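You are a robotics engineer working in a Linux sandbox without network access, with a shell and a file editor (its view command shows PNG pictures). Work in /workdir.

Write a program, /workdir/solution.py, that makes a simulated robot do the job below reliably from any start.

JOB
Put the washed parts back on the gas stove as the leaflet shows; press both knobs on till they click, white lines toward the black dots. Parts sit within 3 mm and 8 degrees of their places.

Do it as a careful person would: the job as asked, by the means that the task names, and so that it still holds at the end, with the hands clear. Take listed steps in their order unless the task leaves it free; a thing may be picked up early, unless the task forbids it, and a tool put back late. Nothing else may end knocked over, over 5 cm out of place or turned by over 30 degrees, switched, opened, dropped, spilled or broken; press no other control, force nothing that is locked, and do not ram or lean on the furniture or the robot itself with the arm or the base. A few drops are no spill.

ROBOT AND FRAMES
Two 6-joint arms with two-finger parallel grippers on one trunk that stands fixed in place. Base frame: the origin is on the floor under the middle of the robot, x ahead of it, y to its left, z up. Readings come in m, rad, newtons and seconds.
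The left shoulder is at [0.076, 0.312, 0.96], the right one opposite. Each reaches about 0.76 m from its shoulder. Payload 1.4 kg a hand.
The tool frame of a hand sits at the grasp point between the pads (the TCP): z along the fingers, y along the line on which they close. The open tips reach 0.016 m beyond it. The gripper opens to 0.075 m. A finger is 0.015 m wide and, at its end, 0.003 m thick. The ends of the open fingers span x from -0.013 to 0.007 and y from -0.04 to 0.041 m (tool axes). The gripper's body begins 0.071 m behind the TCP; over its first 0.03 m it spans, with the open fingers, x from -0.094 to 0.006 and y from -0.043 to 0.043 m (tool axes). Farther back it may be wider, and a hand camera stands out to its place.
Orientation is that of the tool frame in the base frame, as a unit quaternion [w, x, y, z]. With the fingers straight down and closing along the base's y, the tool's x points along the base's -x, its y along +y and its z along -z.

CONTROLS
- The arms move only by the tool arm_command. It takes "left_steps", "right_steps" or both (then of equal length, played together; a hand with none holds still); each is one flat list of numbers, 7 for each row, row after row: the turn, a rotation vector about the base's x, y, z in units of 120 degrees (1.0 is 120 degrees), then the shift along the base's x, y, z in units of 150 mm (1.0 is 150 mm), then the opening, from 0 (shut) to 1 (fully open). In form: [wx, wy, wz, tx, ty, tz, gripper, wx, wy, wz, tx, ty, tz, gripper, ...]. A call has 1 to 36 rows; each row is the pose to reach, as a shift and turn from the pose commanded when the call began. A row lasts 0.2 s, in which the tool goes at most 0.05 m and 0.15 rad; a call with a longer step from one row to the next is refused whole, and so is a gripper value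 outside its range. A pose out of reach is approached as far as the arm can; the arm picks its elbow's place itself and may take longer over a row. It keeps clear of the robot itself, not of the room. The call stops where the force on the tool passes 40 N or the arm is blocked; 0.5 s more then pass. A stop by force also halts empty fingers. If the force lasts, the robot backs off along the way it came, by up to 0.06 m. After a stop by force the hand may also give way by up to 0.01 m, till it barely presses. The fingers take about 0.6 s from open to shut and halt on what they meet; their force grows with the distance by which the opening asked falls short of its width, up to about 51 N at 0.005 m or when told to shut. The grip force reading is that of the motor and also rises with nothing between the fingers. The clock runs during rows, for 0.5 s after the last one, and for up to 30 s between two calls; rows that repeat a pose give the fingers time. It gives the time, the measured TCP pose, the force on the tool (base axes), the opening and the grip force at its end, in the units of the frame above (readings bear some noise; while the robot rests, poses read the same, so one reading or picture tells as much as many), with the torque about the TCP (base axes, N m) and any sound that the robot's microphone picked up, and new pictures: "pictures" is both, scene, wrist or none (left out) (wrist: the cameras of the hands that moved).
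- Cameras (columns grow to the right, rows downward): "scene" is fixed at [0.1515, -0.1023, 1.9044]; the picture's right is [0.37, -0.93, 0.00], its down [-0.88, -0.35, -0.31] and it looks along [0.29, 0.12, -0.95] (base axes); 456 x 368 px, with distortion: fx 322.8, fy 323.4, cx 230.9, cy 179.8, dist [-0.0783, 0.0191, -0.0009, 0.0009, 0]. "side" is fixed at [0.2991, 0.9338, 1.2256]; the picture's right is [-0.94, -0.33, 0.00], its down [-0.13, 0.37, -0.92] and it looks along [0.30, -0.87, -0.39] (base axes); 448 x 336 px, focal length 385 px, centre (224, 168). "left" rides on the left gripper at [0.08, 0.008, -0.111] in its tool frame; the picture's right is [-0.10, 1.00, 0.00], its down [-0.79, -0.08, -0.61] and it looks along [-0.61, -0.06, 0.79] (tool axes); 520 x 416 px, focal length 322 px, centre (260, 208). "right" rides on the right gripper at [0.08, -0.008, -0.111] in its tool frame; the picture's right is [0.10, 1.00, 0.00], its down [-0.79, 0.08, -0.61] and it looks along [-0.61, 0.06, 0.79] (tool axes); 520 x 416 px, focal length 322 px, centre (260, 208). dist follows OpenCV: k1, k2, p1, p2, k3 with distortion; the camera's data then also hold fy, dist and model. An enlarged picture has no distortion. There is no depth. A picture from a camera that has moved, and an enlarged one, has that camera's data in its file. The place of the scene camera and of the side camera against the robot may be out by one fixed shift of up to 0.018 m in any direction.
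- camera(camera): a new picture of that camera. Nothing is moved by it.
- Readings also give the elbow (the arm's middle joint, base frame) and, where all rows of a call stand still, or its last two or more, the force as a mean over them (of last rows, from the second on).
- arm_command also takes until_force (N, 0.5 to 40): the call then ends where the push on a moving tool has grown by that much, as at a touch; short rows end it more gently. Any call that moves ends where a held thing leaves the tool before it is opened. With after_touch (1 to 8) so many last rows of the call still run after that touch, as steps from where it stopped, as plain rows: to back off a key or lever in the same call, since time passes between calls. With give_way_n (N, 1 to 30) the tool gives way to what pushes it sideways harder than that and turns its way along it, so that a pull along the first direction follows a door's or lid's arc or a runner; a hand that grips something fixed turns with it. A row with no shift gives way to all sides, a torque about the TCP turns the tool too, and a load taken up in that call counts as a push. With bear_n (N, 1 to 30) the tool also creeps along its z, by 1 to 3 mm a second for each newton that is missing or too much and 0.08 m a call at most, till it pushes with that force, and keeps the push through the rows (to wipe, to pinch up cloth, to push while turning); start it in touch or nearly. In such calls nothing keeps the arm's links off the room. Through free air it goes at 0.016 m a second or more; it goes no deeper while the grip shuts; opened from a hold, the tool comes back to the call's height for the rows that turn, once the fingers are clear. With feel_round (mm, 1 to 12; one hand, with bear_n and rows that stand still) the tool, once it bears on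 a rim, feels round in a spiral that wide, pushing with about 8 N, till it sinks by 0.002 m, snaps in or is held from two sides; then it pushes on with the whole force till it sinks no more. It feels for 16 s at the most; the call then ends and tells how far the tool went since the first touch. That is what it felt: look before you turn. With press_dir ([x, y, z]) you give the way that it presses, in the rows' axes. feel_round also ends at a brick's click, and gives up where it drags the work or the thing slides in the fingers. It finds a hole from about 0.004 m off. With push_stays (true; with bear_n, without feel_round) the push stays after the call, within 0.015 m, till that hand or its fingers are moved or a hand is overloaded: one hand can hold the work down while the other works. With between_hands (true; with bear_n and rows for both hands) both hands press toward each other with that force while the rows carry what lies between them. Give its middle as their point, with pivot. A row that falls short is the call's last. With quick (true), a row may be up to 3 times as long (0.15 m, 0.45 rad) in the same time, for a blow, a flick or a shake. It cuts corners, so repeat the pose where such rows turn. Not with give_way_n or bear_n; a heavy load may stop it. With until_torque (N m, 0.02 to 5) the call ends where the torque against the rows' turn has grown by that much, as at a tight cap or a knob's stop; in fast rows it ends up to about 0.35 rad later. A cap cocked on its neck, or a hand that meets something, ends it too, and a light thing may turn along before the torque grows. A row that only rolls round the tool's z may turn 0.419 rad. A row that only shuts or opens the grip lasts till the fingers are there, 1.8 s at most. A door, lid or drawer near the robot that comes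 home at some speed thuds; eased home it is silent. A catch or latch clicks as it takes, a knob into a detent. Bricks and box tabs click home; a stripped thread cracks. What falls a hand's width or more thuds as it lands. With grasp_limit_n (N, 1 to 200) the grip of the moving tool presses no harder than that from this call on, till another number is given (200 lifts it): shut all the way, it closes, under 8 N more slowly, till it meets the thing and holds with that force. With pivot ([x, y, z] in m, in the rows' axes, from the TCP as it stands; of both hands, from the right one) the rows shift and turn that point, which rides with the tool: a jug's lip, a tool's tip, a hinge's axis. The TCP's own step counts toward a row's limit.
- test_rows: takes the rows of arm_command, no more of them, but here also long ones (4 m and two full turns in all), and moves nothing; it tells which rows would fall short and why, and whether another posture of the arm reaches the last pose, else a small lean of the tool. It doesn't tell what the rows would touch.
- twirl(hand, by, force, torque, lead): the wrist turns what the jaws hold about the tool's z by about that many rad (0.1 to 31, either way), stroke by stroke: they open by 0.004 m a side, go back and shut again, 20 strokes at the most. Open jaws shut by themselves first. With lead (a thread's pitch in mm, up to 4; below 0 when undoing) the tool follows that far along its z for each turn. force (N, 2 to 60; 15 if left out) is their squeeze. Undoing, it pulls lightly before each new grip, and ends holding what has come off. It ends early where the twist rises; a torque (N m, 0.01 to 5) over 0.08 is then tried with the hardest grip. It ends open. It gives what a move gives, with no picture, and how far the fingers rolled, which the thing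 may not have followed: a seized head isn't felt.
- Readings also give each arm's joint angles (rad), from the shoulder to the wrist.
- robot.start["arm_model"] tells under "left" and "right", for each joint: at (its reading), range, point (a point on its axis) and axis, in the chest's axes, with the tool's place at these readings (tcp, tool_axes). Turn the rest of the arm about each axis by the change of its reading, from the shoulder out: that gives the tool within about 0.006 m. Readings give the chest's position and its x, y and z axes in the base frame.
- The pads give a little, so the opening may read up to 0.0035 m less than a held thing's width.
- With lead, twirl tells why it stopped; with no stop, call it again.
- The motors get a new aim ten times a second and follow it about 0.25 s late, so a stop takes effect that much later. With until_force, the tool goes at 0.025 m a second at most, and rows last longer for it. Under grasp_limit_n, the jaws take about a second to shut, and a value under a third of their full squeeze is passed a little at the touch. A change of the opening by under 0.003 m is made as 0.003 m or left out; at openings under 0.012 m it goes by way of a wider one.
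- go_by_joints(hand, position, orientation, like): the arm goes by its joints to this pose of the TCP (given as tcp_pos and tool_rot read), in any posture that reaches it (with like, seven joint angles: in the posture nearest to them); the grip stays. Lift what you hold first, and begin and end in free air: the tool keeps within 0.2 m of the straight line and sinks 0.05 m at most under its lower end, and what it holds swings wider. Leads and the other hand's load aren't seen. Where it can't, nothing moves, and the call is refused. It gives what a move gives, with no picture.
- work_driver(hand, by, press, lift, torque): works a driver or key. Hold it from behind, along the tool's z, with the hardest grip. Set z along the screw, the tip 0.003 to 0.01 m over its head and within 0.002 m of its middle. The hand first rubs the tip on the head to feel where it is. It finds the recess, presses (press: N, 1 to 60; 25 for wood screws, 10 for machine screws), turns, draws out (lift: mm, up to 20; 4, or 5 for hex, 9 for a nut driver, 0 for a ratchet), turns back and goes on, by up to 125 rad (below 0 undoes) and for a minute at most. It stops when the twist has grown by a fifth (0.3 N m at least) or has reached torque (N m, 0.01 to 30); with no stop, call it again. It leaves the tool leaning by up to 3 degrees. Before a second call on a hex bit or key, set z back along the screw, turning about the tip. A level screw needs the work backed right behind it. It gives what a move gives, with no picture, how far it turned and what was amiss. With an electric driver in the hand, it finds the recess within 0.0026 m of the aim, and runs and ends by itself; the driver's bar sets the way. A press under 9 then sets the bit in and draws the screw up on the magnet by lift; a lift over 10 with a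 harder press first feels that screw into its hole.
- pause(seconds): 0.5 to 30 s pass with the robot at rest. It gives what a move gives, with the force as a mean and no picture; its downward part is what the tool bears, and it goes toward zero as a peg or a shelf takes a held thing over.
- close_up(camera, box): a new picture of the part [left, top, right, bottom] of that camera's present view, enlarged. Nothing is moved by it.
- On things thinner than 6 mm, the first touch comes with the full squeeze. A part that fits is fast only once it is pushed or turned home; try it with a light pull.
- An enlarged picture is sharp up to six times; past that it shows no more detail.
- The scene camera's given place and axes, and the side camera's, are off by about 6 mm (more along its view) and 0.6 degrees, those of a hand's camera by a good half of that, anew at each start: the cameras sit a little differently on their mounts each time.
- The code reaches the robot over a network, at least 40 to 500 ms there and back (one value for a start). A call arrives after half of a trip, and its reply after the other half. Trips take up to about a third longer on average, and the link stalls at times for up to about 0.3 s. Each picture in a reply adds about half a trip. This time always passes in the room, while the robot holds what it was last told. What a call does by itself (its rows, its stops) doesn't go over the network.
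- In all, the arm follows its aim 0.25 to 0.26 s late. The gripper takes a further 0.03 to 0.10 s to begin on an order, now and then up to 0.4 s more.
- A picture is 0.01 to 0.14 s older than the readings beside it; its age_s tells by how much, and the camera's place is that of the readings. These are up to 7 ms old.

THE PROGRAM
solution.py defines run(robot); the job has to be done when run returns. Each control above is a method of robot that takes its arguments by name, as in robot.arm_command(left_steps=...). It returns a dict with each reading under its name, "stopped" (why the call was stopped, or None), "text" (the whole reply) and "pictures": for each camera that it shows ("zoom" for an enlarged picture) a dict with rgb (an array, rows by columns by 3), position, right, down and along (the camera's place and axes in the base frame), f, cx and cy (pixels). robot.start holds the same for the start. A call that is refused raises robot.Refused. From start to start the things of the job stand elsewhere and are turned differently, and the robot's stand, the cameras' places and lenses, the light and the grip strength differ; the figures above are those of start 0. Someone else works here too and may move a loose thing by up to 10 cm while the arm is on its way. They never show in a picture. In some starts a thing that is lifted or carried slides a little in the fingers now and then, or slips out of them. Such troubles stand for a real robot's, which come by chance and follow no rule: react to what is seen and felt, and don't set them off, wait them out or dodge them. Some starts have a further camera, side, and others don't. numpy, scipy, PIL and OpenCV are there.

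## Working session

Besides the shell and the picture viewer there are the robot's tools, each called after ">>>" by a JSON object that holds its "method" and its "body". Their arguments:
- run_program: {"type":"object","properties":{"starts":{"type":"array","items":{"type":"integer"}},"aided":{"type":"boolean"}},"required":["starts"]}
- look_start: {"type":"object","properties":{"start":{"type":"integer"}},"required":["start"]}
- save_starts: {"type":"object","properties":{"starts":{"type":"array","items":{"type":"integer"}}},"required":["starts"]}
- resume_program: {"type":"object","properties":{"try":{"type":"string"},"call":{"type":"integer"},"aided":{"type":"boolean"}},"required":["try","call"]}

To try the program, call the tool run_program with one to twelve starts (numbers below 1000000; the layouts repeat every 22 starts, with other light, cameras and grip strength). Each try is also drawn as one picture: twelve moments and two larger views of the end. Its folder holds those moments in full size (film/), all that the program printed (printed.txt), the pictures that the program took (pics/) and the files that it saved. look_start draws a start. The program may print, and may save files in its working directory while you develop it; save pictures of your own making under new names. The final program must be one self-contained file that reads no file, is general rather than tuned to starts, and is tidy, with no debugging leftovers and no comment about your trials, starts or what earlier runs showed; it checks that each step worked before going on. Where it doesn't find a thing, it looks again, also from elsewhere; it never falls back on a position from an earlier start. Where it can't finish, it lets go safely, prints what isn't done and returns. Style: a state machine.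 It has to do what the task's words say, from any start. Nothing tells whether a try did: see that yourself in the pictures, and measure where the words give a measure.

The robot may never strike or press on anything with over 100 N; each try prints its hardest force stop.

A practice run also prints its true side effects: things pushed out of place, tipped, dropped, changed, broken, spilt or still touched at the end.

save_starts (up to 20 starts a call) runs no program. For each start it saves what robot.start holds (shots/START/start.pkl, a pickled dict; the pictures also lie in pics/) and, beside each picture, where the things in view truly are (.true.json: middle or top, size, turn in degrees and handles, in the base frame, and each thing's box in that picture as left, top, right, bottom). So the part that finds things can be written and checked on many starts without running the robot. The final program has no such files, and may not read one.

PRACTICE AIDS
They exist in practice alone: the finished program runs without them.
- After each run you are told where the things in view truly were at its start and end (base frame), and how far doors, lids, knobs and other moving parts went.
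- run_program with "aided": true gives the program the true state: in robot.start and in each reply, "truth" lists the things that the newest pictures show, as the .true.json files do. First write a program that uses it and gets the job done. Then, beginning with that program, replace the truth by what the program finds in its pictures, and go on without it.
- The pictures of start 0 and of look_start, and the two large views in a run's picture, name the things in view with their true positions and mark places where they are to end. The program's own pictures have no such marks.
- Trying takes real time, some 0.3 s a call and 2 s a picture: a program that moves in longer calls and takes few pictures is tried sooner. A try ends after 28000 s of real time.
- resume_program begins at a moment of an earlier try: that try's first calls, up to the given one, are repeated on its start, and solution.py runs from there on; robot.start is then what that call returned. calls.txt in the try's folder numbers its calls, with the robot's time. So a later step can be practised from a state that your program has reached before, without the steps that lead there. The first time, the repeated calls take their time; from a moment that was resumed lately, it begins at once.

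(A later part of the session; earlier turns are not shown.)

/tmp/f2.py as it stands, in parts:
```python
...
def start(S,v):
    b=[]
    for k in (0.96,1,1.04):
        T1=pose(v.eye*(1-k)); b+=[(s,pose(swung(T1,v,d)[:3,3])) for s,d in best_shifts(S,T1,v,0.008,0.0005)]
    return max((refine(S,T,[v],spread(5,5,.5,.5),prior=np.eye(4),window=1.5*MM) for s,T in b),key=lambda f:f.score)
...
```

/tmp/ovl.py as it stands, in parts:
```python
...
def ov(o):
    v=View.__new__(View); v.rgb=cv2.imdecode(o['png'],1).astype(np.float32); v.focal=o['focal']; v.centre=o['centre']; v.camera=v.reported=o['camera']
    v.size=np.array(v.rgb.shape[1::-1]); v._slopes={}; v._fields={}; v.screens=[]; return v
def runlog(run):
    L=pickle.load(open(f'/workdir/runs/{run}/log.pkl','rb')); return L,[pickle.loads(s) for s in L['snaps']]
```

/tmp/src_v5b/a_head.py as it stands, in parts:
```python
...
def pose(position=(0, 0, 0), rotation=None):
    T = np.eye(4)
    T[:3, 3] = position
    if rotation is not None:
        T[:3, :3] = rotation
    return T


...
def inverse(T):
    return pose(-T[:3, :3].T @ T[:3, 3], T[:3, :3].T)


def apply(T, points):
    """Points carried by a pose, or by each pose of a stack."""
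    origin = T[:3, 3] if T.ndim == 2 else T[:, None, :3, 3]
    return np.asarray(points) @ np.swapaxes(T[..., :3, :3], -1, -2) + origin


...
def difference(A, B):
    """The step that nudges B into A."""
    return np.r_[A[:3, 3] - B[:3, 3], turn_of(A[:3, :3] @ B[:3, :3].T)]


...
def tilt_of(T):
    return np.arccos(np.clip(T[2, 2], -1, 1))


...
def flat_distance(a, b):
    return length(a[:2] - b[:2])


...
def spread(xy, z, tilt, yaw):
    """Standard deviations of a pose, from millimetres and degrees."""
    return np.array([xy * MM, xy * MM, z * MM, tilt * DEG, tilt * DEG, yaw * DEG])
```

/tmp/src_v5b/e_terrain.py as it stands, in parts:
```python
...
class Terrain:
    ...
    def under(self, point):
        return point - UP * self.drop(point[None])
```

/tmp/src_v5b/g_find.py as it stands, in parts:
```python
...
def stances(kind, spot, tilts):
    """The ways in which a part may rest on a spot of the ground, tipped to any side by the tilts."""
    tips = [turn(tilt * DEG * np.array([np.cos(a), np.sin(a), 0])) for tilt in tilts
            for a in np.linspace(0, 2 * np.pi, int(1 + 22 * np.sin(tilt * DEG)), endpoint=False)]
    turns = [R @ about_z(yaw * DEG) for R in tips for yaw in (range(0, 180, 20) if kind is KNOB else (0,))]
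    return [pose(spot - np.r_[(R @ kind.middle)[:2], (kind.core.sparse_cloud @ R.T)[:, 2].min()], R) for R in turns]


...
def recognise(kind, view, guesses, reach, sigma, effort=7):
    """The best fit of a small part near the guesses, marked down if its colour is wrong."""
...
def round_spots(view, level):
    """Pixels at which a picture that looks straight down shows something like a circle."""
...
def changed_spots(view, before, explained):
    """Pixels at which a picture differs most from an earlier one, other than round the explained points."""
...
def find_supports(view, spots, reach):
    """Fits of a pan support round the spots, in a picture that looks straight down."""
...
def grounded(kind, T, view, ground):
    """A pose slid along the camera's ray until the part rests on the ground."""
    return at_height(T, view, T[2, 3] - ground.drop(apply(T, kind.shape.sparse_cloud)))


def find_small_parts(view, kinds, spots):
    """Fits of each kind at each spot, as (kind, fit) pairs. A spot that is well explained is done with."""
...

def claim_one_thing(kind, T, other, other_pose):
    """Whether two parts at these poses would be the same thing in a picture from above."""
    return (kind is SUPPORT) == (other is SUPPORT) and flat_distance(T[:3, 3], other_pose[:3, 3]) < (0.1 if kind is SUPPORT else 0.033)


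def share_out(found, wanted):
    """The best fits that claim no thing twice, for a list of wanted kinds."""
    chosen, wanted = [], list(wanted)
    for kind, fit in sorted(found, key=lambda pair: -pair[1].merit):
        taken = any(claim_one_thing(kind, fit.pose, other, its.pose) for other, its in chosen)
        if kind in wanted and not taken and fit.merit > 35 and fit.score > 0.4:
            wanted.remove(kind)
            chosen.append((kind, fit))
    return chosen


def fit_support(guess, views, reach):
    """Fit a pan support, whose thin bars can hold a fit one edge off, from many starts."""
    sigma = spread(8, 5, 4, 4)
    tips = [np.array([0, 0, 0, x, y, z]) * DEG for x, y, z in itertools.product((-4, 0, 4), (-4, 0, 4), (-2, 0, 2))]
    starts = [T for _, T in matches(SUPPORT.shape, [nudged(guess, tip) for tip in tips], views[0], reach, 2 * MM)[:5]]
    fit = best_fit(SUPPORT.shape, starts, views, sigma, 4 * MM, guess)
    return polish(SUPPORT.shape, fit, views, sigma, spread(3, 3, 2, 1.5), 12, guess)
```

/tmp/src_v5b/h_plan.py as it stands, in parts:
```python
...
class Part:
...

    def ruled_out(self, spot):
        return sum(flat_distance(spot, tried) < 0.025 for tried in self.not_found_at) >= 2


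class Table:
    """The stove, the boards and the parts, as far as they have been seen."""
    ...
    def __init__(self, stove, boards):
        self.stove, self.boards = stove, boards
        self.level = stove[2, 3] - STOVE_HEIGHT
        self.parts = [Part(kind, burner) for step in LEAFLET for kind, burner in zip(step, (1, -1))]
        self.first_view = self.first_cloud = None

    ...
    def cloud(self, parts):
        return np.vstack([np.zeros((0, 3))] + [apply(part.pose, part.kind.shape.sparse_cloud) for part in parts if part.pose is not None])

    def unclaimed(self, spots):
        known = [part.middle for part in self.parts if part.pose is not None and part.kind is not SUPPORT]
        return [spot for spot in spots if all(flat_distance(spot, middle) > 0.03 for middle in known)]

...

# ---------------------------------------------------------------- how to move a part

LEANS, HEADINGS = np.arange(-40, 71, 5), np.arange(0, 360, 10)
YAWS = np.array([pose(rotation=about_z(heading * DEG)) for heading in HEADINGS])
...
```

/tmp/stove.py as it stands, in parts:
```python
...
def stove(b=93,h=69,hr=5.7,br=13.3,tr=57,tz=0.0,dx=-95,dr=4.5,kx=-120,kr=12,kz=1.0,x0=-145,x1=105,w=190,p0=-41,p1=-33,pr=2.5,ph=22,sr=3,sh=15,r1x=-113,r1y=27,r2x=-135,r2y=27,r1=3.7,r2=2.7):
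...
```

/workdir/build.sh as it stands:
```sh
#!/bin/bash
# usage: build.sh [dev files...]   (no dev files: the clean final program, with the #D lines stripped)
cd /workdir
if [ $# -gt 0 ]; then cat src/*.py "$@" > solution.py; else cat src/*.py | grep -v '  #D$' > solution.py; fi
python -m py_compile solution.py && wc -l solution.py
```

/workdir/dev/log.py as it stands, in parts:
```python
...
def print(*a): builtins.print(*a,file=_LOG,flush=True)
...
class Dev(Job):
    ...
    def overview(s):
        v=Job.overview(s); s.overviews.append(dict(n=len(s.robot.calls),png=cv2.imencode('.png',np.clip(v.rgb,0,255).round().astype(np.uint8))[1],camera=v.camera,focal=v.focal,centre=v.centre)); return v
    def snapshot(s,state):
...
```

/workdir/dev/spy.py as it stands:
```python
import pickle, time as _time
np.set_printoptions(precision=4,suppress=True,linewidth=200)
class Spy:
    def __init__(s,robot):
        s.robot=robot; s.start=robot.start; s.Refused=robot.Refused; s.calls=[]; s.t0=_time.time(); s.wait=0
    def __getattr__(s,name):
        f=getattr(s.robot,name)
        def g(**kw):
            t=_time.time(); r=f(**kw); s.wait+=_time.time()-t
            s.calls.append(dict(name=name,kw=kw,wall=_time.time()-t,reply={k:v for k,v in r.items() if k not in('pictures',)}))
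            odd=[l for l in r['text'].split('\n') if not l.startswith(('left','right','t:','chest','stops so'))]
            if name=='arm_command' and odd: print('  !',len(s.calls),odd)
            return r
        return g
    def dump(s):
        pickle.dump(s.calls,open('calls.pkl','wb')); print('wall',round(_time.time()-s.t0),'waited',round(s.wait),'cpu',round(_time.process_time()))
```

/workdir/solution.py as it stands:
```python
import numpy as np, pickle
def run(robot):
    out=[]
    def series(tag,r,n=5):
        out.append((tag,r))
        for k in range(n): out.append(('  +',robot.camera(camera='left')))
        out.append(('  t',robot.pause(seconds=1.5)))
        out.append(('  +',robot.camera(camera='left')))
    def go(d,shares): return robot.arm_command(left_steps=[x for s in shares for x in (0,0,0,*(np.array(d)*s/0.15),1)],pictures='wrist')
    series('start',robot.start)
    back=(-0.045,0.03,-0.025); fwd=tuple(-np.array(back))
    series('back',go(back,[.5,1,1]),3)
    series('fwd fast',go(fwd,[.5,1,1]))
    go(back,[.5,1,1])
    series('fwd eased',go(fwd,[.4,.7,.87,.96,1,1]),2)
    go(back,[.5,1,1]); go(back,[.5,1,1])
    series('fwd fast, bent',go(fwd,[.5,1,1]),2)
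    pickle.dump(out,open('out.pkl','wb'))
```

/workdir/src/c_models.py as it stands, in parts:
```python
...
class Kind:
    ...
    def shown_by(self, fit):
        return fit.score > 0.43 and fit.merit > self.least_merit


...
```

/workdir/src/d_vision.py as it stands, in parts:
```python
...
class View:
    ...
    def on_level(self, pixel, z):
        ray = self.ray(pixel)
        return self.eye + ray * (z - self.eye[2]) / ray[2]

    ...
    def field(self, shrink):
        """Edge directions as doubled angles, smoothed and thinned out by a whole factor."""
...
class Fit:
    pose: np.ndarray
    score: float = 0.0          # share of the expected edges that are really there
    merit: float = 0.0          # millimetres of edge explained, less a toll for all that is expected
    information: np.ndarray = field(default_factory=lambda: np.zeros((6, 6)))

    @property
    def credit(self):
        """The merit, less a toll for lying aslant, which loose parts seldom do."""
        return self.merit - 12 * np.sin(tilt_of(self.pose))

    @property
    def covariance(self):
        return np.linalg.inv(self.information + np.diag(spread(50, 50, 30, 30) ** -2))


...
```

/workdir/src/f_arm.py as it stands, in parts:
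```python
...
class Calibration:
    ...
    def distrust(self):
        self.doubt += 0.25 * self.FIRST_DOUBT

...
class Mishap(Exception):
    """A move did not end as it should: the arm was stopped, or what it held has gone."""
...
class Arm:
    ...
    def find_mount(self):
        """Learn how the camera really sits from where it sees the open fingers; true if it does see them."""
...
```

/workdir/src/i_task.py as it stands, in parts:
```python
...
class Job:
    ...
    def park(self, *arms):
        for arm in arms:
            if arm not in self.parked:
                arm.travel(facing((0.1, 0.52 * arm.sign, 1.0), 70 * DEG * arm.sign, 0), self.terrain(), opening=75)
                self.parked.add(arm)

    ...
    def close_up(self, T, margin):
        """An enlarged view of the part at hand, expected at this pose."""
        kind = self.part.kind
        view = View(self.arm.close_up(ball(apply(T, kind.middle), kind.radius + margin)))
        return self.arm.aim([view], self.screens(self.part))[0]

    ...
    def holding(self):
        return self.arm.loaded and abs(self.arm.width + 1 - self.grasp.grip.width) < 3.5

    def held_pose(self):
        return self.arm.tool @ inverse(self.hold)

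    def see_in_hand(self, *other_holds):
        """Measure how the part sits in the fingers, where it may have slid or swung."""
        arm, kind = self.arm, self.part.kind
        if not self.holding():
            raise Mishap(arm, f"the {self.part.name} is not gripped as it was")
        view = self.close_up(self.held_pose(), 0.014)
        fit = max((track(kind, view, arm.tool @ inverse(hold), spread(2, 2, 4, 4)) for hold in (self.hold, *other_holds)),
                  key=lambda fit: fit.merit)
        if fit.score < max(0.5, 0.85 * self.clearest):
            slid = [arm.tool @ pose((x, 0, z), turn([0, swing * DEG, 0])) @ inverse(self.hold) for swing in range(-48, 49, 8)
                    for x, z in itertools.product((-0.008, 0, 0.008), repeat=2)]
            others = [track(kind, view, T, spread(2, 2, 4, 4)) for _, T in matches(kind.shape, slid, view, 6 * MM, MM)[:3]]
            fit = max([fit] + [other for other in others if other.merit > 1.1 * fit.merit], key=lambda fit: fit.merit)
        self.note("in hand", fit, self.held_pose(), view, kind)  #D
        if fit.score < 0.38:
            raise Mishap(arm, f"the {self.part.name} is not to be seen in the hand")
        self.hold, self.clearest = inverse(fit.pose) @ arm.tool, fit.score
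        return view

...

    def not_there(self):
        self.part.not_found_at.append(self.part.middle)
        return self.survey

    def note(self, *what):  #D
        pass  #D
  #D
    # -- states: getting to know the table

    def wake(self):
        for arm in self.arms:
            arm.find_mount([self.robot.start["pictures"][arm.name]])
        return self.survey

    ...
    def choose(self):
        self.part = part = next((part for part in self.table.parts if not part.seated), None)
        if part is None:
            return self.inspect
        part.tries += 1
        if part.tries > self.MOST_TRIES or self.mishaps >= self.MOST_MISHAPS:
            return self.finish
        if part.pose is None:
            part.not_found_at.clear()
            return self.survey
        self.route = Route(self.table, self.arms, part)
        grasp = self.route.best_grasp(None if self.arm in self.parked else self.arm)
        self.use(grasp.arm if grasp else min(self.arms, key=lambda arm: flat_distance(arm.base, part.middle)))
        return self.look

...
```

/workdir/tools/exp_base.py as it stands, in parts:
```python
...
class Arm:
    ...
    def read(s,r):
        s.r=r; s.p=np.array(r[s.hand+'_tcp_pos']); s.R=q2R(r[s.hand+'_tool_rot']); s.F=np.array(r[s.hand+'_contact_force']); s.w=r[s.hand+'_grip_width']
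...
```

```bash
cd /workdir && python - <<'E'
def sub(f,a,b,n=1):
    s=open(f).read(); assert s.count(a)==n,(f,a,s.count(a)); open(f,'w').write(s.replace(a,b))
i='src/i_task.py'
sub(i,"""            arm.find_mount([self.robot.start["pictures"][arm.name]])
""","""            if not arm.find_mount():
                self.park(arm)
                arm.find_mount()
""")
sub(i,"""        if not self.holding():
            raise Mishap(arm, f"the {self.part.name} is not gripped as it was")
        view = self.close_up(self.held_pose(), 0.014)
""","""        view = self.close_up(self.held_pose(), 0.014)
        if not self.holding():
            raise Mishap(arm, f"the {self.part.name} is not gripped as it was")
""")
sub(i,"""    def not_there(self):
        self.part.not_found_at.append(self.part.middle)
        return self.survey
""","""    def not_there(self):
        \"\"\"Look from above again; if the hand has been here in vain before, its aim may be at fault.\"\"\"
        if self.table.vain_visits(self.part.kind, self.part.pose):
            self.calibrated.discard(self.arm)
            self.arm.calibration.distrust()
        self.part.not_found_at.append(self.part.middle)
        return self.survey
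""")
sub(i,"""        if part.pose is None:
            part.not_found_at.clear()
            return self.survey
""","""        if part.pose is None:
            return self.survey
""")
h='src/h_plan.py'
sub(h,"""
    def ruled_out(self, spot):
        return sum(flat_distance(spot, tried) < 0.025 for tried in self.not_found_at) >= 2
""","")
s=open(h).read(); a=s.index("    def unclaimed(self, spots):"); b=s.index("\n\n# ---------------------------------------------------------------- how to move a part")
new='''    def vain_visits(self, kind, T):
        """How often a hand has gone for such a part at this pose and not got it."""
        return sum(flat_distance(apply(T, kind.middle), spot) < 0.025 for part in self.parts if part.kind is kind for spot in part.not_found_at)

    def spots_to_search(self, view):
        """Spots on the ground: hints at a part that has moved, and others at which something round lies."""
        ground = self.ground()
        loose = [part for part in self.parts if not part.seated]

        def on_ground(pixel):
            floor = ground.under(view.on_level(pixel, self.level + 0.03))[2]
            return view.on_level(pixel, floor + 0.018) - 0.018 * UP

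        def beside_stove(spot):
            x, y, _ = apply(inverse(self.stove), spot)
            return -0.27 < x < 0.24 and abs(y) < 0.57 and (abs(y) > 0.2 or x < -0.15)

        hints = []
        if self.first_view:
            explained = np.vstack([self.first_cloud, self.cloud(part for part in self.parts if part.seated)])
            hints = [on_ground(pixel) for pixel in changed_spots(view, self.first_view, explained)[:5]]
        hints += [spot for part in loose for spot in part.lost_at]
        former = [ground.under(part.middle) for part in loose if part.pose is not None]
        rounds = [on_ground(pixel) for pixel in round_spots(view, self.level + 0.026)]
        rounds = [spot for spot in rounds if beside_stove(spot) or any(flat_distance(spot, lead) < 0.05 for lead in hints + former)]
        return hints, rounds[:30] + former

    def share_out(self, found):
        """The best of the (kind, fit) pairs that claim no thing twice, one at most for each part that is not seated."""
        chosen, wanted = [], [part.kind for part in self.parts if not part.seated]
        for kind, fit in found:
            fit.toll = 0.6 * kind.least_merit * self.vain_visits(kind, fit.pose)
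        for kind, fit in sorted(found, key=lambda pair: -pair[1].credit):
            rivals = [(other, its.pose) for other, its in chosen]
            rivals += [(part.kind, part.pose) for part in self.parts if part.seated and not goes_on(kind, part.kind)]
            if kind in wanted and not any(claim_one_thing(kind, fit.pose, *rival) for rival in rivals):
                wanted.remove(kind)
                chosen.append((kind, fit))
        return chosen

    def locate(self, view):
        """Give each part that is not seated its likeliest pose, from a picture from above."""
        loose = [part for part in self.parts if not part.seated]
        kinds = list(dict.fromkeys(part.kind for part in loose))
        hints, spots = self.spots_to_search(view)
        found = find_small_parts(view, [kind for kind in kinds if kind is not SUPPORT], spots + hints)
        if SUPPORT in kinds:
            sides = [apply(self.stove, (0, 0.4 * side, BOARD_HEIGHT / 2 - STOVE_HEIGHT)) for side in (1, -1)]
            found += find_supports(view, sides, 0.2) + find_supports(view, [self.stove[:3, 3]] if self.first_view else [], 0.22)
        seen = [kind for kind, fit in self.share_out(found) if kind.shown_by(fit) and fit.credit > kind.least_merit]
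        for kind in kinds:
            if seen.count(kind) < sum(part.kind is kind for part in loose):
                print("  searching harder for", kind.name)  #D
                found += search_harder(view, kind, hints, spots)
        for part in loose:
            part.pose = None
        for kind, fit in sorted(self.share_out(found), key=lambda pair: -pair[1].pose[1, 3]):
            part = next(part for part in loose if part.kind is kind and part.pose is None)
            part.pose = grounded(kind, fit.pose, view, self.ground())
            print(f"  found {part.name} s{fit.score:.2f} m{fit.merit:.0f} t{tilt_of(fit.pose)/DEG:.0f}", (difference(part.pose, self.stove)[:3] / MM).round())  #D
        if self.first_view is None:
            self.first_view, self.first_cloud = view, self.cloud(loose)
'''
open(h,'w').write(s[:a]+new+s[b:])
g='src/g_find.py'
s=open(g).read(); a=s.index("def share_out("); b=s.index("def fit_support(")
s=s[:a]+'''def goes_on(kind, other):
    return kind in CAPS and other in CROWNS + BODIES or kind in CROWNS and other in BODIES


'''+s[b:]
s=s.replace('''def claim_one_thing(''','''def search_harder(view, kind, hints, spots):
    """Fits of a part that was missed: however it lies at the hints, which count even if nothing fits, and tipped at the spots."""
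    fits = [Fit(stances(kind, spot, (0,))[0], 0, kind.least_merit - rank) for rank, spot in enumerate(hints)]
    if kind is not SUPPORT:
        fits += [recognise(kind, view, stances(kind, spot, range(0, steepest + 1, 20)), 20 * MM, spread(5, 2, 6, 10), 4)
                 for group, steepest in ((hints, 180), (spots, 60)) for spot in group]
    return [(kind, fit) for fit in fits]


def claim_one_thing(''')
open(g,'w').write(s)
d='src/d_vision.py'
sub(d,"""    information: np.ndarray = field(default_factory=lambda: np.zeros((6, 6)))
""","""    information: np.ndarray = field(default_factory=lambda: np.zeros((6, 6)))
    toll: float = 0.0           # for what is known to speak against it
""")
sub(d,"""        \"\"\"The merit, less a toll for lying aslant, which loose parts seldom do.\"\"\"
        return self.merit - 12 * np.sin(tilt_of(self.pose))""","""        \"\"\"The merit, less the toll and another for lying aslant, which loose parts seldom do.\"\"\"
        return self.merit - self.toll - 12 * np.sin(tilt_of(self.pose))""")
E
cat > /tmp/loc2.py <<'E'
exec(open('/tmp/ovl.py').read())
import builtins
def replay(run):
    L,sn=runlog(run); first=None
    for o in L['overviews']:
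        view=ov(o); before=[x for x in sn if x['n']<o['n']][-1]; after=[x for x in sn if x['n']>=o['n']][0]
        if before['state']!='survey': continue
        d=before['table'] or after['table']; tb=Table(d['stove'],d['boards'])
        if before['table']:
            for p,x in zip(tb.parts,d['parts']): p.__dict__.update(x)
            tb.first_view,tb.first_cloud=first,d['first_cloud']
        else: first=view
        out=[]; globals()['print']=lambda *a: out.append(a[0]); t=time.time(); tb.locate(view); globals()['print']=builtins.print
        e=[ '-' if p.seated else 'N' if p.pose is None or x['pose'] is None else f"{flat_distance(p.middle,apply(x['pose'],p.kind.middle))/MM:.0f}" for p,x in zip(tb.parts,after['table']['parts'])]
        print(run,o['n'],' '.join(e),'harder'*any('harder' in x for x in out),f'{time.time()-t:.0f}s',flush=True)
        if run in('017_start22','017_start36'): break
for r in sys.argv[1:]: replay(r)
E
python /tmp/loc2.py 017_start36 015_start0 016_start26
```

```text
017_start36 13 152 0 0 0 0 0 0 0 0 0 harder 71s
015_start0 13 0 0 0 0 0 0 0 0 0 0  56s
015_start0 383 - - - - - - - - 0 7  16s
016_start26 11 0 0 0 0 0 0 0 0 0 0  46s
016_start26 206 - - - - 0 0 0 0 0 0  31s
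016_start26 220 - - - - 0 0 0 0 0 0  32s
```

```bash
cd /workdir && ./build.sh dev/spy.py dev/log.py && cp -r src /tmp/src_v6 && (python /tmp/loc2.py $(ls runs | grep '^01[567]_' | grep -v '017_start22') > /tmp/loc2.out 2>&1 &)
```

```text
2155 solution.py
```

>>> {"method": "run_program", "body": {"starts": [22,36,39,40,41,42,44,45,46,47,48,49]}}

```text
start 22: the program ran to its end; ended at 722 s after 453 calls; force stops 0; side effects: none; picture: runs/020_start22/film.png
truly, at the start (base frame, m): large burner body middle [0.519, 0.428, 0.759], turned -44.0 degrees; large burner crown middle [0.43, -0.464, 0.76], turned 14.0 degrees; large burner cap middle [0.453, 0.25, 0.759], turned -91.0 degrees; pan support middle [0.727, 0.363, 0.775], turned 138.0 degrees; small burner body middle [0.552, -0.339, 0.771], turned 0.0 degrees; small burner crown middle [0.408, 0.148, 0.748], turned 69.0 degrees; small burner cap middle [0.543, -0.462, 0.759], turned -91.0 degrees; pan support middle [0.721, -0.421, 0.775], turned -72.0 degrees; gas knob middle [0.559, 0.298, 0.764], turned 149.0 degrees; gas knob middle [0.538, -0.529, 0.752], turned 161.0 degrees; stove parts board middle [0.58, -0.385, 0.75], turned -90.0 degrees; burner parts board middle [0.569, 0.298, 0.75], turned -91.0 degrees
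truly, at the end (base frame, m): large burner body middle [0.612, 0.043, 0.808], turned -90.0 degrees; large burner crown middle [0.621, 0.042, 0.827], turned 102.0 degrees; large burner cap middle [0.621, 0.042, 0.836], turned -150.0 degrees; pan support middle [0.621, 0.042, 0.832], turned 90.0 degrees; small burner body middle [0.613, -0.142, 0.808], turned -90.0 degrees; small burner crown middle [0.622, -0.141, 0.827], turned 17.0 degrees; small burner cap middle [0.622, -0.141, 0.836], turned -1.0 degrees; pan support middle [0.621, -0.142, 0.832], turned -89.0 degrees; gas knob middle [0.499, 0.042, 0.824], turned -90.0 degrees; gas knob middle [0.499, -0.142, 0.824], turned -91.0 degrees
seated XXXXXXXXXX tries 1111111111

start 36: the program ran to its end; ended at 917 s after 567 calls; force stops 0; side effects: none; picture: runs/020_start36/film.png
truly, at the start (base frame, m): large burner body middle [0.432, 0.433, 0.76], turned 148.0 degrees; large burner crown middle [0.559, -0.471, 0.76], turned 91.0 degrees; large burner cap middle [0.465, 0.235, 0.759], turned -90.0 degrees; pan support middle [0.663, 0.285, 0.781], turned -90.0 degrees; small burner body middle [0.552, -0.339, 0.771], turned 0.0 degrees; small burner crown middle [0.601, 0.426, 0.748], turned 66.0 degrees; small burner cap middle [0.402, -0.448, 0.75], turned -125.0 degrees; pan support middle [0.747, -0.429, 0.775], turned -22.0 degrees; gas knob middle [0.553, 0.255, 0.764], turned 22.0 degrees; gas knob middle [0.453, -0.524, 0.752], turned 78.0 degrees; stove parts board middle [0.58, -0.385, 0.75], turned -90.0 degrees; burner parts board middle [0.58, 0.285, 0.75], turned -90.0 degrees
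truly, at the end (base frame, m): large burner body middle [0.613, 0.042, 0.808], turned -89.0 degrees; large burner crown middle [0.621, 0.042, 0.827], turned 160.0 degrees; large burner cap middle [0.622, 0.041, 0.836], turned -23.0 degrees; pan support middle [0.622, 0.042, 0.832], turned -90.0 degrees; small burner body middle [0.613, -0.142, 0.808], turned -90.0 degrees; small burner crown middle [0.62, -0.142, 0.827], turned 35.0 degrees; small burner cap middle [0.62, -0.142, 0.836], turned -135.0 degrees; pan support middle [0.621, -0.142, 0.832], turned 0.0 degrees; gas knob middle [0.499, 0.042, 0.824], turned -89.0 degrees; gas knob middle [0.499, -0.142, 0.824], turned -90.0 degrees
seated XXXXXXXXXX tries 2112122111 rec5 let5 sur5 rec6 let6 sur6

start 39: the program ran to its end; ended at 863 s after 530 calls; force stops 0; side effects: none; picture: runs/020_start39/film.png
truly, at the start (base frame, m): large burner body middle [0.532, 0.425, 0.759], turned 100.0 degrees; large burner crown middle [0.405, -0.367, 0.757], turned 176.0 degrees; large burner cap middle [0.464, 0.237, 0.759], turned -86.0 degrees; pan support middle [0.658, 0.3, 0.781], turned -86.0 degrees; small burner body middle [0.552, -0.338, 0.771], turned 0.0 degrees; small burner crown middle [0.415, 0.105, 0.748], turned -73.0 degrees; small burner cap middle [0.416, -0.211, 0.747], turned 77.0 degrees; pan support middle [0.7, -0.424, 0.775], turned -163.0 degrees; gas knob middle [0.54, 0.23, 0.764], turned -16.0 degrees; gas knob middle [0.473, -0.436, 0.764], turned 37.0 degrees; stove parts board middle [0.58, -0.385, 0.75], turned -90.0 degrees
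truly, at the end (base frame, m): large burner body middle [0.612, 0.042, 0.808], turned -90.0 degrees; large burner crown middle [0.62, 0.042, 0.827], turned -69.0 degrees; large burner cap middle [0.621, 0.042, 0.836], turned -155.0 degrees; pan support middle [0.622, 0.042, 0.832], turned -90.0 degrees; small burner body middle [0.612, -0.142, 0.808], turned -91.0 degrees; small burner crown middle [0.62, -0.143, 0.827], turned -68.0 degrees; small burner cap middle [0.619, -0.143, 0.836], turned 121.0 degrees; pan support middle [0.622, -0.143, 0.832], turned 180.0 degrees; gas knob middle [0.499, 0.042, 0.824], turned -89.0 degrees; gas knob middle [0.499, -0.142, 0.824], turned -90.0 degrees
seated XXXXXXXXXX tries 2113111111 sur3

start 40: the program ran to its end; ended at 953 s after 526 calls; force stops 0; side effects: none; picture: runs/020_start40/film.png
truly, at the start (base frame, m): large burner body middle [0.575, 0.407, 0.759], turned 167.0 degrees; large burner crown middle [0.465, -0.38, 0.76], turned -90.0 degrees; large burner cap middle [0.456, 0.194, 0.759], turned -166.0 degrees; pan support middle [0.725, 0.294, 0.775], turned -30.0 degrees; small burner body middle [0.552, -0.388, 0.771], turned 0.0 degrees; small burner crown middle [0.419, 0.083, 0.748], turned 4.0 degrees; small burner cap middle [0.461, -0.516, 0.759], turned 1.0 degrees; pan support middle [0.695, -0.471, 0.775], turned -117.0 degrees; gas knob middle [0.553, 0.251, 0.764], turned -17.0 degrees; gas knob middle [0.389, -0.415, 0.752], turned 36.0 degrees; stove parts board middle [0.58, -0.435, 0.75], turned -90.0 degrees; burner parts board middle [0.574, 0.256, 0.75], turned -93.0 degrees
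truly, at the end (base frame, m): large burner body middle [0.613, -0.008, 0.808], turned -90.0 degrees; large burner crown middle [0.621, -0.008, 0.827], turned -10.0 degrees; large burner cap middle [0.621, -0.008, 0.836], turned 170.0 degrees; pan support middle [0.621, -0.008, 0.832], turned 0.0 degrees; small burner body middle [0.612, -0.192, 0.808], turned -90.0 degrees; small burner crown middle [0.62, -0.192, 0.827], turned 20.0 degrees; small burner cap middle [0.62, -0.192, 0.836], turned 73.0 degrees; pan support middle [0.621, -0.191, 0.832], turned -90.0 degrees; gas knob middle [0.499, -0.008, 0.824], turned -89.0 degrees; gas knob middle [0.499, -0.192, 0.824], turned -90.0 degrees
seated XXXXXXXXXX tries 2111111131 ret1 sur8

start 41: the program ran to its end; ended at 949 s after 519 calls; force stops 0; side effects: none; picture: runs/020_start41/film.png
truly, at the start (base frame, m): large burner body middle [0.46, 0.346, 0.759], turned -178.0 degrees; large burner crown middle [0.441, -0.624, 0.748], turned 81.0 degrees; large burner cap middle [0.465, 0.135, 0.759], turned -90.0 degrees; pan support middle [0.691, 0.148, 0.775], turned 0.0 degrees; small burner body middle [0.536, -0.509, 0.771], turned 4.0 degrees; small burner crown middle [0.574, 0.33, 0.748], turned -44.0 degrees; small burner cap middle [0.534, -0.637, 0.747], turned -99.0 degrees; pan support middle [0.682, -0.509, 0.781], turned -105.0 degrees; gas knob middle [0.54, 0.135, 0.764], turned 109.0 degrees; gas knob middle [0.428, -0.51, 0.764], turned 132.0 degrees; stove parts board middle [0.58, -0.485, 0.75], turned -90.0 degrees; burner parts board middle [0.58, 0.185, 0.75], turned -90.0 degrees
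truly, at the end (base frame, m): large burner body middle [0.613, -0.058, 0.808], turned -90.0 degrees; large burner crown middle [0.621, -0.058, 0.827], turned 169.0 degrees; large burner cap middle [0.622, -0.057, 0.836], turned -95.0 degrees; pan support middle [0.622, -0.058, 0.832], turned 0.0 degrees; small burner body middle [0.612, -0.242, 0.808], turned -90.0 degrees; small burner crown middle [0.621, -0.242, 0.827], turned -11.0 degrees; small burner cap middle [0.62, -0.242, 0.836], turned -51.0 degrees; pan support middle [0.622, -0.242, 0.832], turned -90.0 degrees; gas knob middle [0.499, -0.058, 0.824], turned -92.0 degrees; gas knob middle [0.499, -0.242, 0.824], turned -90.0 degrees
seated XXXXXXXXXX tries 2112111121

start 42: the program ran to its end; ended at 821 s after 554 calls; force stops 0; side effects: none; picture: runs/020_start42/film.png
truly, at the start (base frame, m): large burner body middle [0.552, 0.281, 0.771], turned 0.0 degrees; large burner crown middle [0.525, -0.491, 0.76], turned 169.0 degrees; large burner cap middle [0.455, 0.158, 0.759], turned -156.0 degrees; pan support middle [0.698, 0.259, 0.775], turned -70.0 degrees; small burner body middle [0.552, -0.388, 0.771], turned 0.0 degrees; small burner crown middle [0.419, 0.294, 0.76], turned -58.0 degrees; small burner cap middle [0.439, -0.469, 0.759], turned -122.0 degrees; pan support middle [0.693, -0.468, 0.775], turned -155.0 degrees; gas knob middle [0.54, 0.19, 0.764], turned -70.0 degrees; gas knob middle [0.508, -0.583, 0.752], turned -21.0 degrees; stove parts board middle [0.58, -0.435, 0.75], turned -90.0 degrees; burner parts board middle [0.58, 0.235, 0.75], turned -90.0 degrees
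truly, at the end (base frame, m): large burner body middle [0.613, -0.008, 0.808], turned -89.0 degrees; large burner crown middle [0.622, -0.007, 0.827], turned -163.0 degrees; large burner cap middle [0.623, -0.007, 0.836], turned -143.0 degrees; pan support middle [0.622, -0.009, 0.832], turned -90.0 degrees; small burner body middle [0.612, -0.192, 0.808], turned -90.0 degrees; small burner crown middle [0.62, -0.192, 0.827], turned -95.0 degrees; small burner cap middle [0.621, -0.191, 0.836], turned -10.0 degrees; pan support middle [0.622, -0.192, 0.832], turned 180.0 degrees; gas knob middle [0.499, -0.008, 0.824], turned -90.0 degrees; gas knob middle [0.499, -0.192, 0.824], turned -89.0 degrees
seated XXXXXXXXXX tries 1113111111 ret0 ret0 ret9

start 44: the program ran to its end; ended at 823 s after 562 calls; force stops 0; side effects: none; picture: runs/020_start44/film.png
truly, at the start (base frame, m): large burner body middle [0.519, 0.428, 0.759], turned -44.0 degrees; large burner crown middle [0.43, -0.464, 0.76], turned 14.0 degrees; large burner cap middle [0.453, 0.25, 0.759], turned -91.0 degrees; pan support middle [0.727, 0.363, 0.775], turned 138.0 degrees; small burner body middle [0.552, -0.339, 0.771], turned 0.0 degrees; small burner crown middle [0.408, 0.148, 0.748], turned 69.0 degrees; small burner cap middle [0.543, -0.462, 0.759], turned -91.0 degrees; pan support middle [0.721, -0.421, 0.775], turned -72.0 degrees; gas knob middle [0.559, 0.298, 0.764], turned 149.0 degrees; gas knob middle [0.538, -0.529, 0.752], turned 161.0 degrees; stove parts board middle [0.58, -0.385, 0.75], turned -90.0 degrees; burner parts board middle [0.569, 0.298, 0.75], turned -91.0 degrees
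truly, at the end (base frame, m): large burner body middle [0.612, 0.041, 0.808], turned -90.0 degrees; large burner crown middle [0.62, 0.042, 0.827], turned 3.0 degrees; large burner cap middle [0.62, 0.042, 0.836], turned -160.0 degrees; pan support middle [0.621, 0.042, 0.832], turned 90.0 degrees; small burner body middle [0.612, -0.142, 0.808], turned -90.0 degrees; small burner crown middle [0.62, -0.142, 0.827], turned 10.0 degrees; small burner cap middle [0.621, -0.142, 0.836], turned -7.0 degrees; pan support middle [0.622, -0.141, 0.832], turned -90.0 degrees; gas knob middle [0.499, 0.042, 0.824], turned -90.0 degrees; gas knob middle [0.499, -0.142, 0.824], turned -92.0 degrees
seated XXXXXXXXXX tries 1111111121 ret8 ret8 ret8 ret8 ret8

start 45: the program ran to its end; ended at 746 s after 492 calls; force stops 0; side effects: none; picture: runs/020_start45/film.png
truly, at the start (base frame, m): large burner body middle [0.552, 0.381, 0.771], turned 0.0 degrees; large burner crown middle [0.432, -0.251, 0.76], turned -126.0 degrees; large burner cap middle [0.465, 0.285, 0.759], turned -90.0 degrees; pan support middle [0.695, 0.372, 0.775], turned 102.0 degrees; small burner body middle [0.548, -0.291, 0.771], turned 0.0 degrees; small burner crown middle [0.476, 0.481, 0.748], turned 140.0 degrees; small burner cap middle [0.448, -0.46, 0.749], turned -147.0 degrees; pan support middle [0.659, -0.338, 0.781], turned -90.0 degrees; gas knob middle [0.54, 0.273, 0.764], turned -20.0 degrees; gas knob middle [0.522, -0.452, 0.76], turned 165.0 degrees; stove parts board middle [0.576, -0.337, 0.75], turned -90.0 degrees; burner parts board middle [0.58, 0.335, 0.75], turned -90.0 degrees
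truly, at the end (base frame, m): large burner body middle [0.612, 0.092, 0.808], turned -90.0 degrees; large burner crown middle [0.62, 0.092, 0.827], turned -126.0 degrees; large burner cap middle [0.62, 0.092, 0.836], turned -180.0 degrees; pan support middle [0.62, 0.091, 0.832], turned 90.0 degrees; small burner body middle [0.612, -0.092, 0.808], turned -91.0 degrees; small burner crown middle [0.621, -0.092, 0.827], turned 54.0 degrees; small burner cap middle [0.622, -0.091, 0.836], turned -32.0 degrees; pan support middle [0.622, -0.092, 0.832], turned -90.0 degrees; gas knob middle [0.499, 0.092, 0.824], turned -91.0 degrees; gas knob middle [0.499, -0.092, 0.824], turned -91.0 degrees
truly, parts that move: brown carton back bottom flap turns from 90 (shut) to 0 (open) degrees: 0 at the start, 0 to 0 on the way, 0 at the end
seated XXXXXXXXXX tries 1111111111

start 46: the program ran to its end; ended at 1084 s after 574 calls; force stops 0; side effects: none; picture: runs/020_start46/film.png
truly, at the start (base frame, m): large burner body middle [0.547, 0.239, 0.771], turned 0.0 degrees; large burner crown middle [0.4, -0.489, 0.756], turned -179.0 degrees; large burner cap middle [0.461, 0.143, 0.759], turned -90.0 degrees; pan support middle [0.715, 0.258, 0.775], turned -60.0 degrees; small burner body middle [0.552, -0.439, 0.771], turned 0.0 degrees; small burner crown middle [0.414, 0.296, 0.757], turned 30.0 degrees; small burner cap middle [0.407, -0.566, 0.755], turned -66.0 degrees; pan support middle [0.726, -0.513, 0.775], turned 119.0 degrees; gas knob middle [0.536, 0.131, 0.764], turned -20.0 degrees; gas knob middle [0.512, -0.601, 0.759], turned -20.0 degrees; stove parts board middle [0.58, -0.485, 0.75], turned -90.0 degrees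; burner parts board middle [0.576, 0.193, 0.75], turned -90.0 degrees
truly, at the end (base frame, m): large burner body middle [0.613, -0.058, 0.808], turned -89.0 degrees; large burner crown middle [0.622, -0.058, 0.827], turned 168.0 degrees; large burner cap middle [0.622, -0.058, 0.836], turned -149.0 degrees; pan support middle [0.622, -0.058, 0.832], turned -90.0 degrees; small burner body middle [0.612, -0.242, 0.808], turned -90.0 degrees; small burner crown middle [0.62, -0.242, 0.827], turned -144.0 degrees; small burner cap middle [0.619, -0.242, 0.836], turned 82.0 degrees; pan support middle [0.622, -0.242, 0.832], turned 90.0 degrees; gas knob middle [0.499, -0.058, 0.824], turned -90.0 degrees; gas knob middle [0.499, -0.242, 0.824], turned -89.0 degrees
truly, parts that move: brown carton back bottom flap turns from 90 (shut) to 0 (open) degrees: 0 at the start, 0 to 0 on the way, 0 at the end
seated XXXXXXXXXX tries 1112121112 ret1 ret8

start 47: the program ran to its end; ended at 789 s after 495 calls; force stops 0; side effects: none; picture: runs/020_start47/film.png
truly, at the start (base frame, m): large burner body middle [0.548, 0.284, 0.771], turned -1.0 degrees; large burner crown middle [0.429, -0.482, 0.76], turned -138.0 degrees; large burner cap middle [0.454, 0.159, 0.759], turned -90.0 degrees; pan support middle [0.701, 0.26, 0.775], turned 109.0 degrees; small burner body middle [0.552, -0.389, 0.771], turned 0.0 degrees; small burner crown middle [0.413, 0.305, 0.76], turned -19.0 degrees; small burner cap middle [0.419, -0.256, 0.747], turned 167.0 degrees; pan support middle [0.663, -0.435, 0.781], turned -90.0 degrees; gas knob middle [0.535, 0.176, 0.764], turned -21.0 degrees; gas knob middle [0.486, -0.356, 0.764], turned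 -123.0 degrees; gas stove middle [0.6, -0.1, 0.784], turned -90.0 degrees; burner parts board middle [0.576, 0.237, 0.75], turned -91.0 degrees
truly, at the end (base frame, m): large burner body middle [0.612, -0.008, 0.808], turned -90.0 degrees; large burner crown middle [0.621, -0.007, 0.827], turned -144.0 degrees; large burner cap middle [0.621, -0.007, 0.836], turned -90.0 degrees; pan support middle [0.622, -0.008, 0.832], turned 90.0 degrees; small burner body middle [0.613, -0.192, 0.808], turned -90.0 degrees; small burner crown middle [0.622, -0.192, 0.827], turned -73.0 degrees; small burner cap middle [0.622, -0.192, 0.836], turned -155.0 degrees; pan support middle [0.621, -0.192, 0.832], turned -90.0 degrees; gas knob middle [0.499, -0.008, 0.824], turned -91.0 degrees; gas knob middle [0.499, -0.192, 0.824], turned -89.0 degrees
seated XXXXXXXXXX tries 1112111111

start 48: the program ran to its end; ended at 828 s after 507 calls; force stops 0; side effects: none; picture: runs/020_start48/film.png
truly, at the start (base frame, m): large burner body middle [0.52, 0.355, 0.759], turned -98.0 degrees; large burner crown middle [0.41, -0.326, 0.756], turned -93.0 degrees; large burner cap middle [0.458, 0.189, 0.759], turned 112.0 degrees; pan support middle [0.714, 0.266, 0.775], turned -46.0 degrees; small burner body middle [0.552, -0.388, 0.771], turned 0.0 degrees; small burner crown middle [0.415, 0.376, 0.748], turned 0.0 degrees; small burner cap middle [0.654, -0.357, 0.759], turned -141.0 degrees; pan support middle [0.675, -0.499, 0.775], turned -176.0 degrees; gas knob middle [0.534, 0.165, 0.764], turned -19.0 degrees; gas knob middle [0.443, -0.407, 0.764], turned 116.0 degrees; stove parts board middle [0.58, -0.435, 0.75], turned -90.0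 degrees
truly, at the end (base frame, m): large burner body middle [0.612, -0.008, 0.808], turned -90.0 degrees; large burner crown middle [0.621, -0.007, 0.827], turned -138.0 degrees; large burner cap middle [0.622, -0.007, 0.836], turned 90.0 degrees; pan support middle [0.622, -0.008, 0.832], turned 0.0 degrees; small burner body middle [0.612, -0.192, 0.808], turned -90.0 degrees; small burner crown middle [0.621, -0.192, 0.827], turned -59.0 degrees; small burner cap middle [0.622, -0.192, 0.836], turned -124.0 degrees; pan support middle [0.622, -0.192, 0.832], turned 180.0 degrees; gas knob middle [0.499, -0.008, 0.824], turned -90.0 degrees; gas knob middle [0.499, -0.192, 0.824], turned -90.0 degrees
truly, parts that move: brown carton back bottom flap turns from 90 (shut) to 0 (open) degrees: 0 at the start, 0 to 0 on the way, 0 at the end; brown carton right bottom flap turns from 90 (shut) to 0 (open) degrees: -0 at the start, -0 to -0 on the way, -0 at the end; brown carton left bottom flap turns from 90 (shut) to 0 (open) degrees: 0 at the start, 0 to 0 on the way, 0 at the end; brown carton front bottom flap turns from 90 (shut) to 0 (open) degrees: 0 at the start, 0 to 0 on the way, 0 at the end
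seated XXXXXXXXXX tries 1112111111

start 49: the program ran to its end; ended at 980 s after 483 calls; force stops 0; side effects: none; picture: runs/020_start49/film.png
truly, at the start (base frame, m): large burner body middle [0.481, 0.254, 0.771], turned -60.0 degrees; large burner crown middle [0.399, -0.337, 0.756], turned 152.0 degrees; large burner cap middle [0.463, 0.153, 0.759], turned 83.0 degrees; pan support middle [0.71, 0.257, 0.775], turned -24.0 degrees; small burner body middle [0.544, -0.391, 0.771], turned -5.0 degrees; small burner crown middle [0.38, 0.273, 0.748], turned 34.0 degrees; small burner cap middle [0.397, -0.545, 0.75], turned 115.0 degrees; pan support middle [0.739, -0.471, 0.775], turned -176.0 degrees; gas knob middle [0.533, 0.167, 0.764], turned -17.0 degrees; gas knob middle [0.696, -0.334, 0.76], turned -7.0 degrees; stove parts board middle [0.568, -0.439, 0.75], turned -95.0 degrees; burner parts board middle [0.57, 0.231, 0.75], turned -87.0 degrees
truly, at the end (base frame, m): large burner body middle [0.612, -0.008, 0.808], turned -89.0 degrees; large burner crown middle [0.621, -0.007, 0.827], turned -97.0 degrees; large burner cap middle [0.622, -0.007, 0.836], turned 92.0 degrees; pan support middle [0.621, -0.008, 0.832], turned -1.0 degrees; small burner body middle [0.612, -0.191, 0.808], turned -91.0 degrees; small burner crown middle [0.62, -0.191, 0.827], turned -25.0 degrees; small burner cap middle [0.621, -0.191, 0.836], turned -126.0 degrees; pan support middle [0.622, -0.192, 0.832], turned 180.0 degrees; gas knob middle [0.499, -0.008, 0.824], turned -91.0 degrees; gas knob middle [0.499, -0.192, 0.824], turned -90.0 degrees
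seated XXXXXXXXXX tries 1111111112
```

```bash
cd /workdir && ./build.sh && cp solution.py backup/v6_clean.py && cat /tmp/loc2.out | awk '{bad=0; for(i=3;i<=12;i++) if($i!="-" && ($i+0>5||$i=="N")) bad=1; if(bad||/harder/) print}'; wc -l /tmp/loc2.out; for f in runs/01[4-9]_*/log.txt runs/020_*/log.txt; do awk -v f=$f '/^== /{part=$0} /^#.* (carry|take|align|insert|retry)/{st=$2} /Trouble/{t=$0; p=part; want=1; s=st} want&&/ look s/{print substr(f,6,11), s, p, "|", substr(t,24,45), "|", $3,$4,$NF; want=0}' $f; done | sed 's/ of the//; s/ burner//g' | cut -c1-170
```

```text
2034 solution.py
015_start0 383 - - - - - - - - 0 7  17s
31 /tmp/loc2.out
014_start0/ carry == small cap right right t313 |  15 (right hand): the held thing left the too | s0.58 m23 tilt36
015_start19 take == large body left right t205 | arm: stopped in row 5 (right hand): the held  | s0.62 m164 tilt0
015_start3/ take == small crown right right t244 | arm: stopped in row 4 (right hand): the held  | s0.82 m121 tilt1
015_start8/ carry == pan support left left t511 | rm: stopped in row 5 (left hand): the held th | s0.60 m428 tilt0
016_start20 carry == large body left left t69 | rm: stopped in row 5 (left hand): the held th | s0.72 m226 tilt2
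016_start20 carry == pan support left left t407 | rm: stopped in row 8 (left hand): the held th | s0.71 m495 tilt5
016_start26 carry == large cap left right t330 | arm: stopped in row 4 (right hand): the held  | s0.35 m9 tilt5
016_start27 insert == gas knob right right t506 | arm: stopped in row 2 (right hand): the force | s0.63 m89 tilt0
017_start24 carry == pan support left left t378 | rm: stopped in row 7 (left hand): the held th | s0.72 m590 tilt5
017_start35 carry == large body left left t111 | rm: stopped in row 3 (left hand): the held th | s0.67 m163 tilt0
020_start36 carry == small cap right right t472 | arm: stopped in row 8 (right hand): the held  | s0.81 m74 tilt13
020_start36 carry == pan support left left t590 | rm: stopped in row 7 (left hand): the held th | s0.56 m392 tilt0
```

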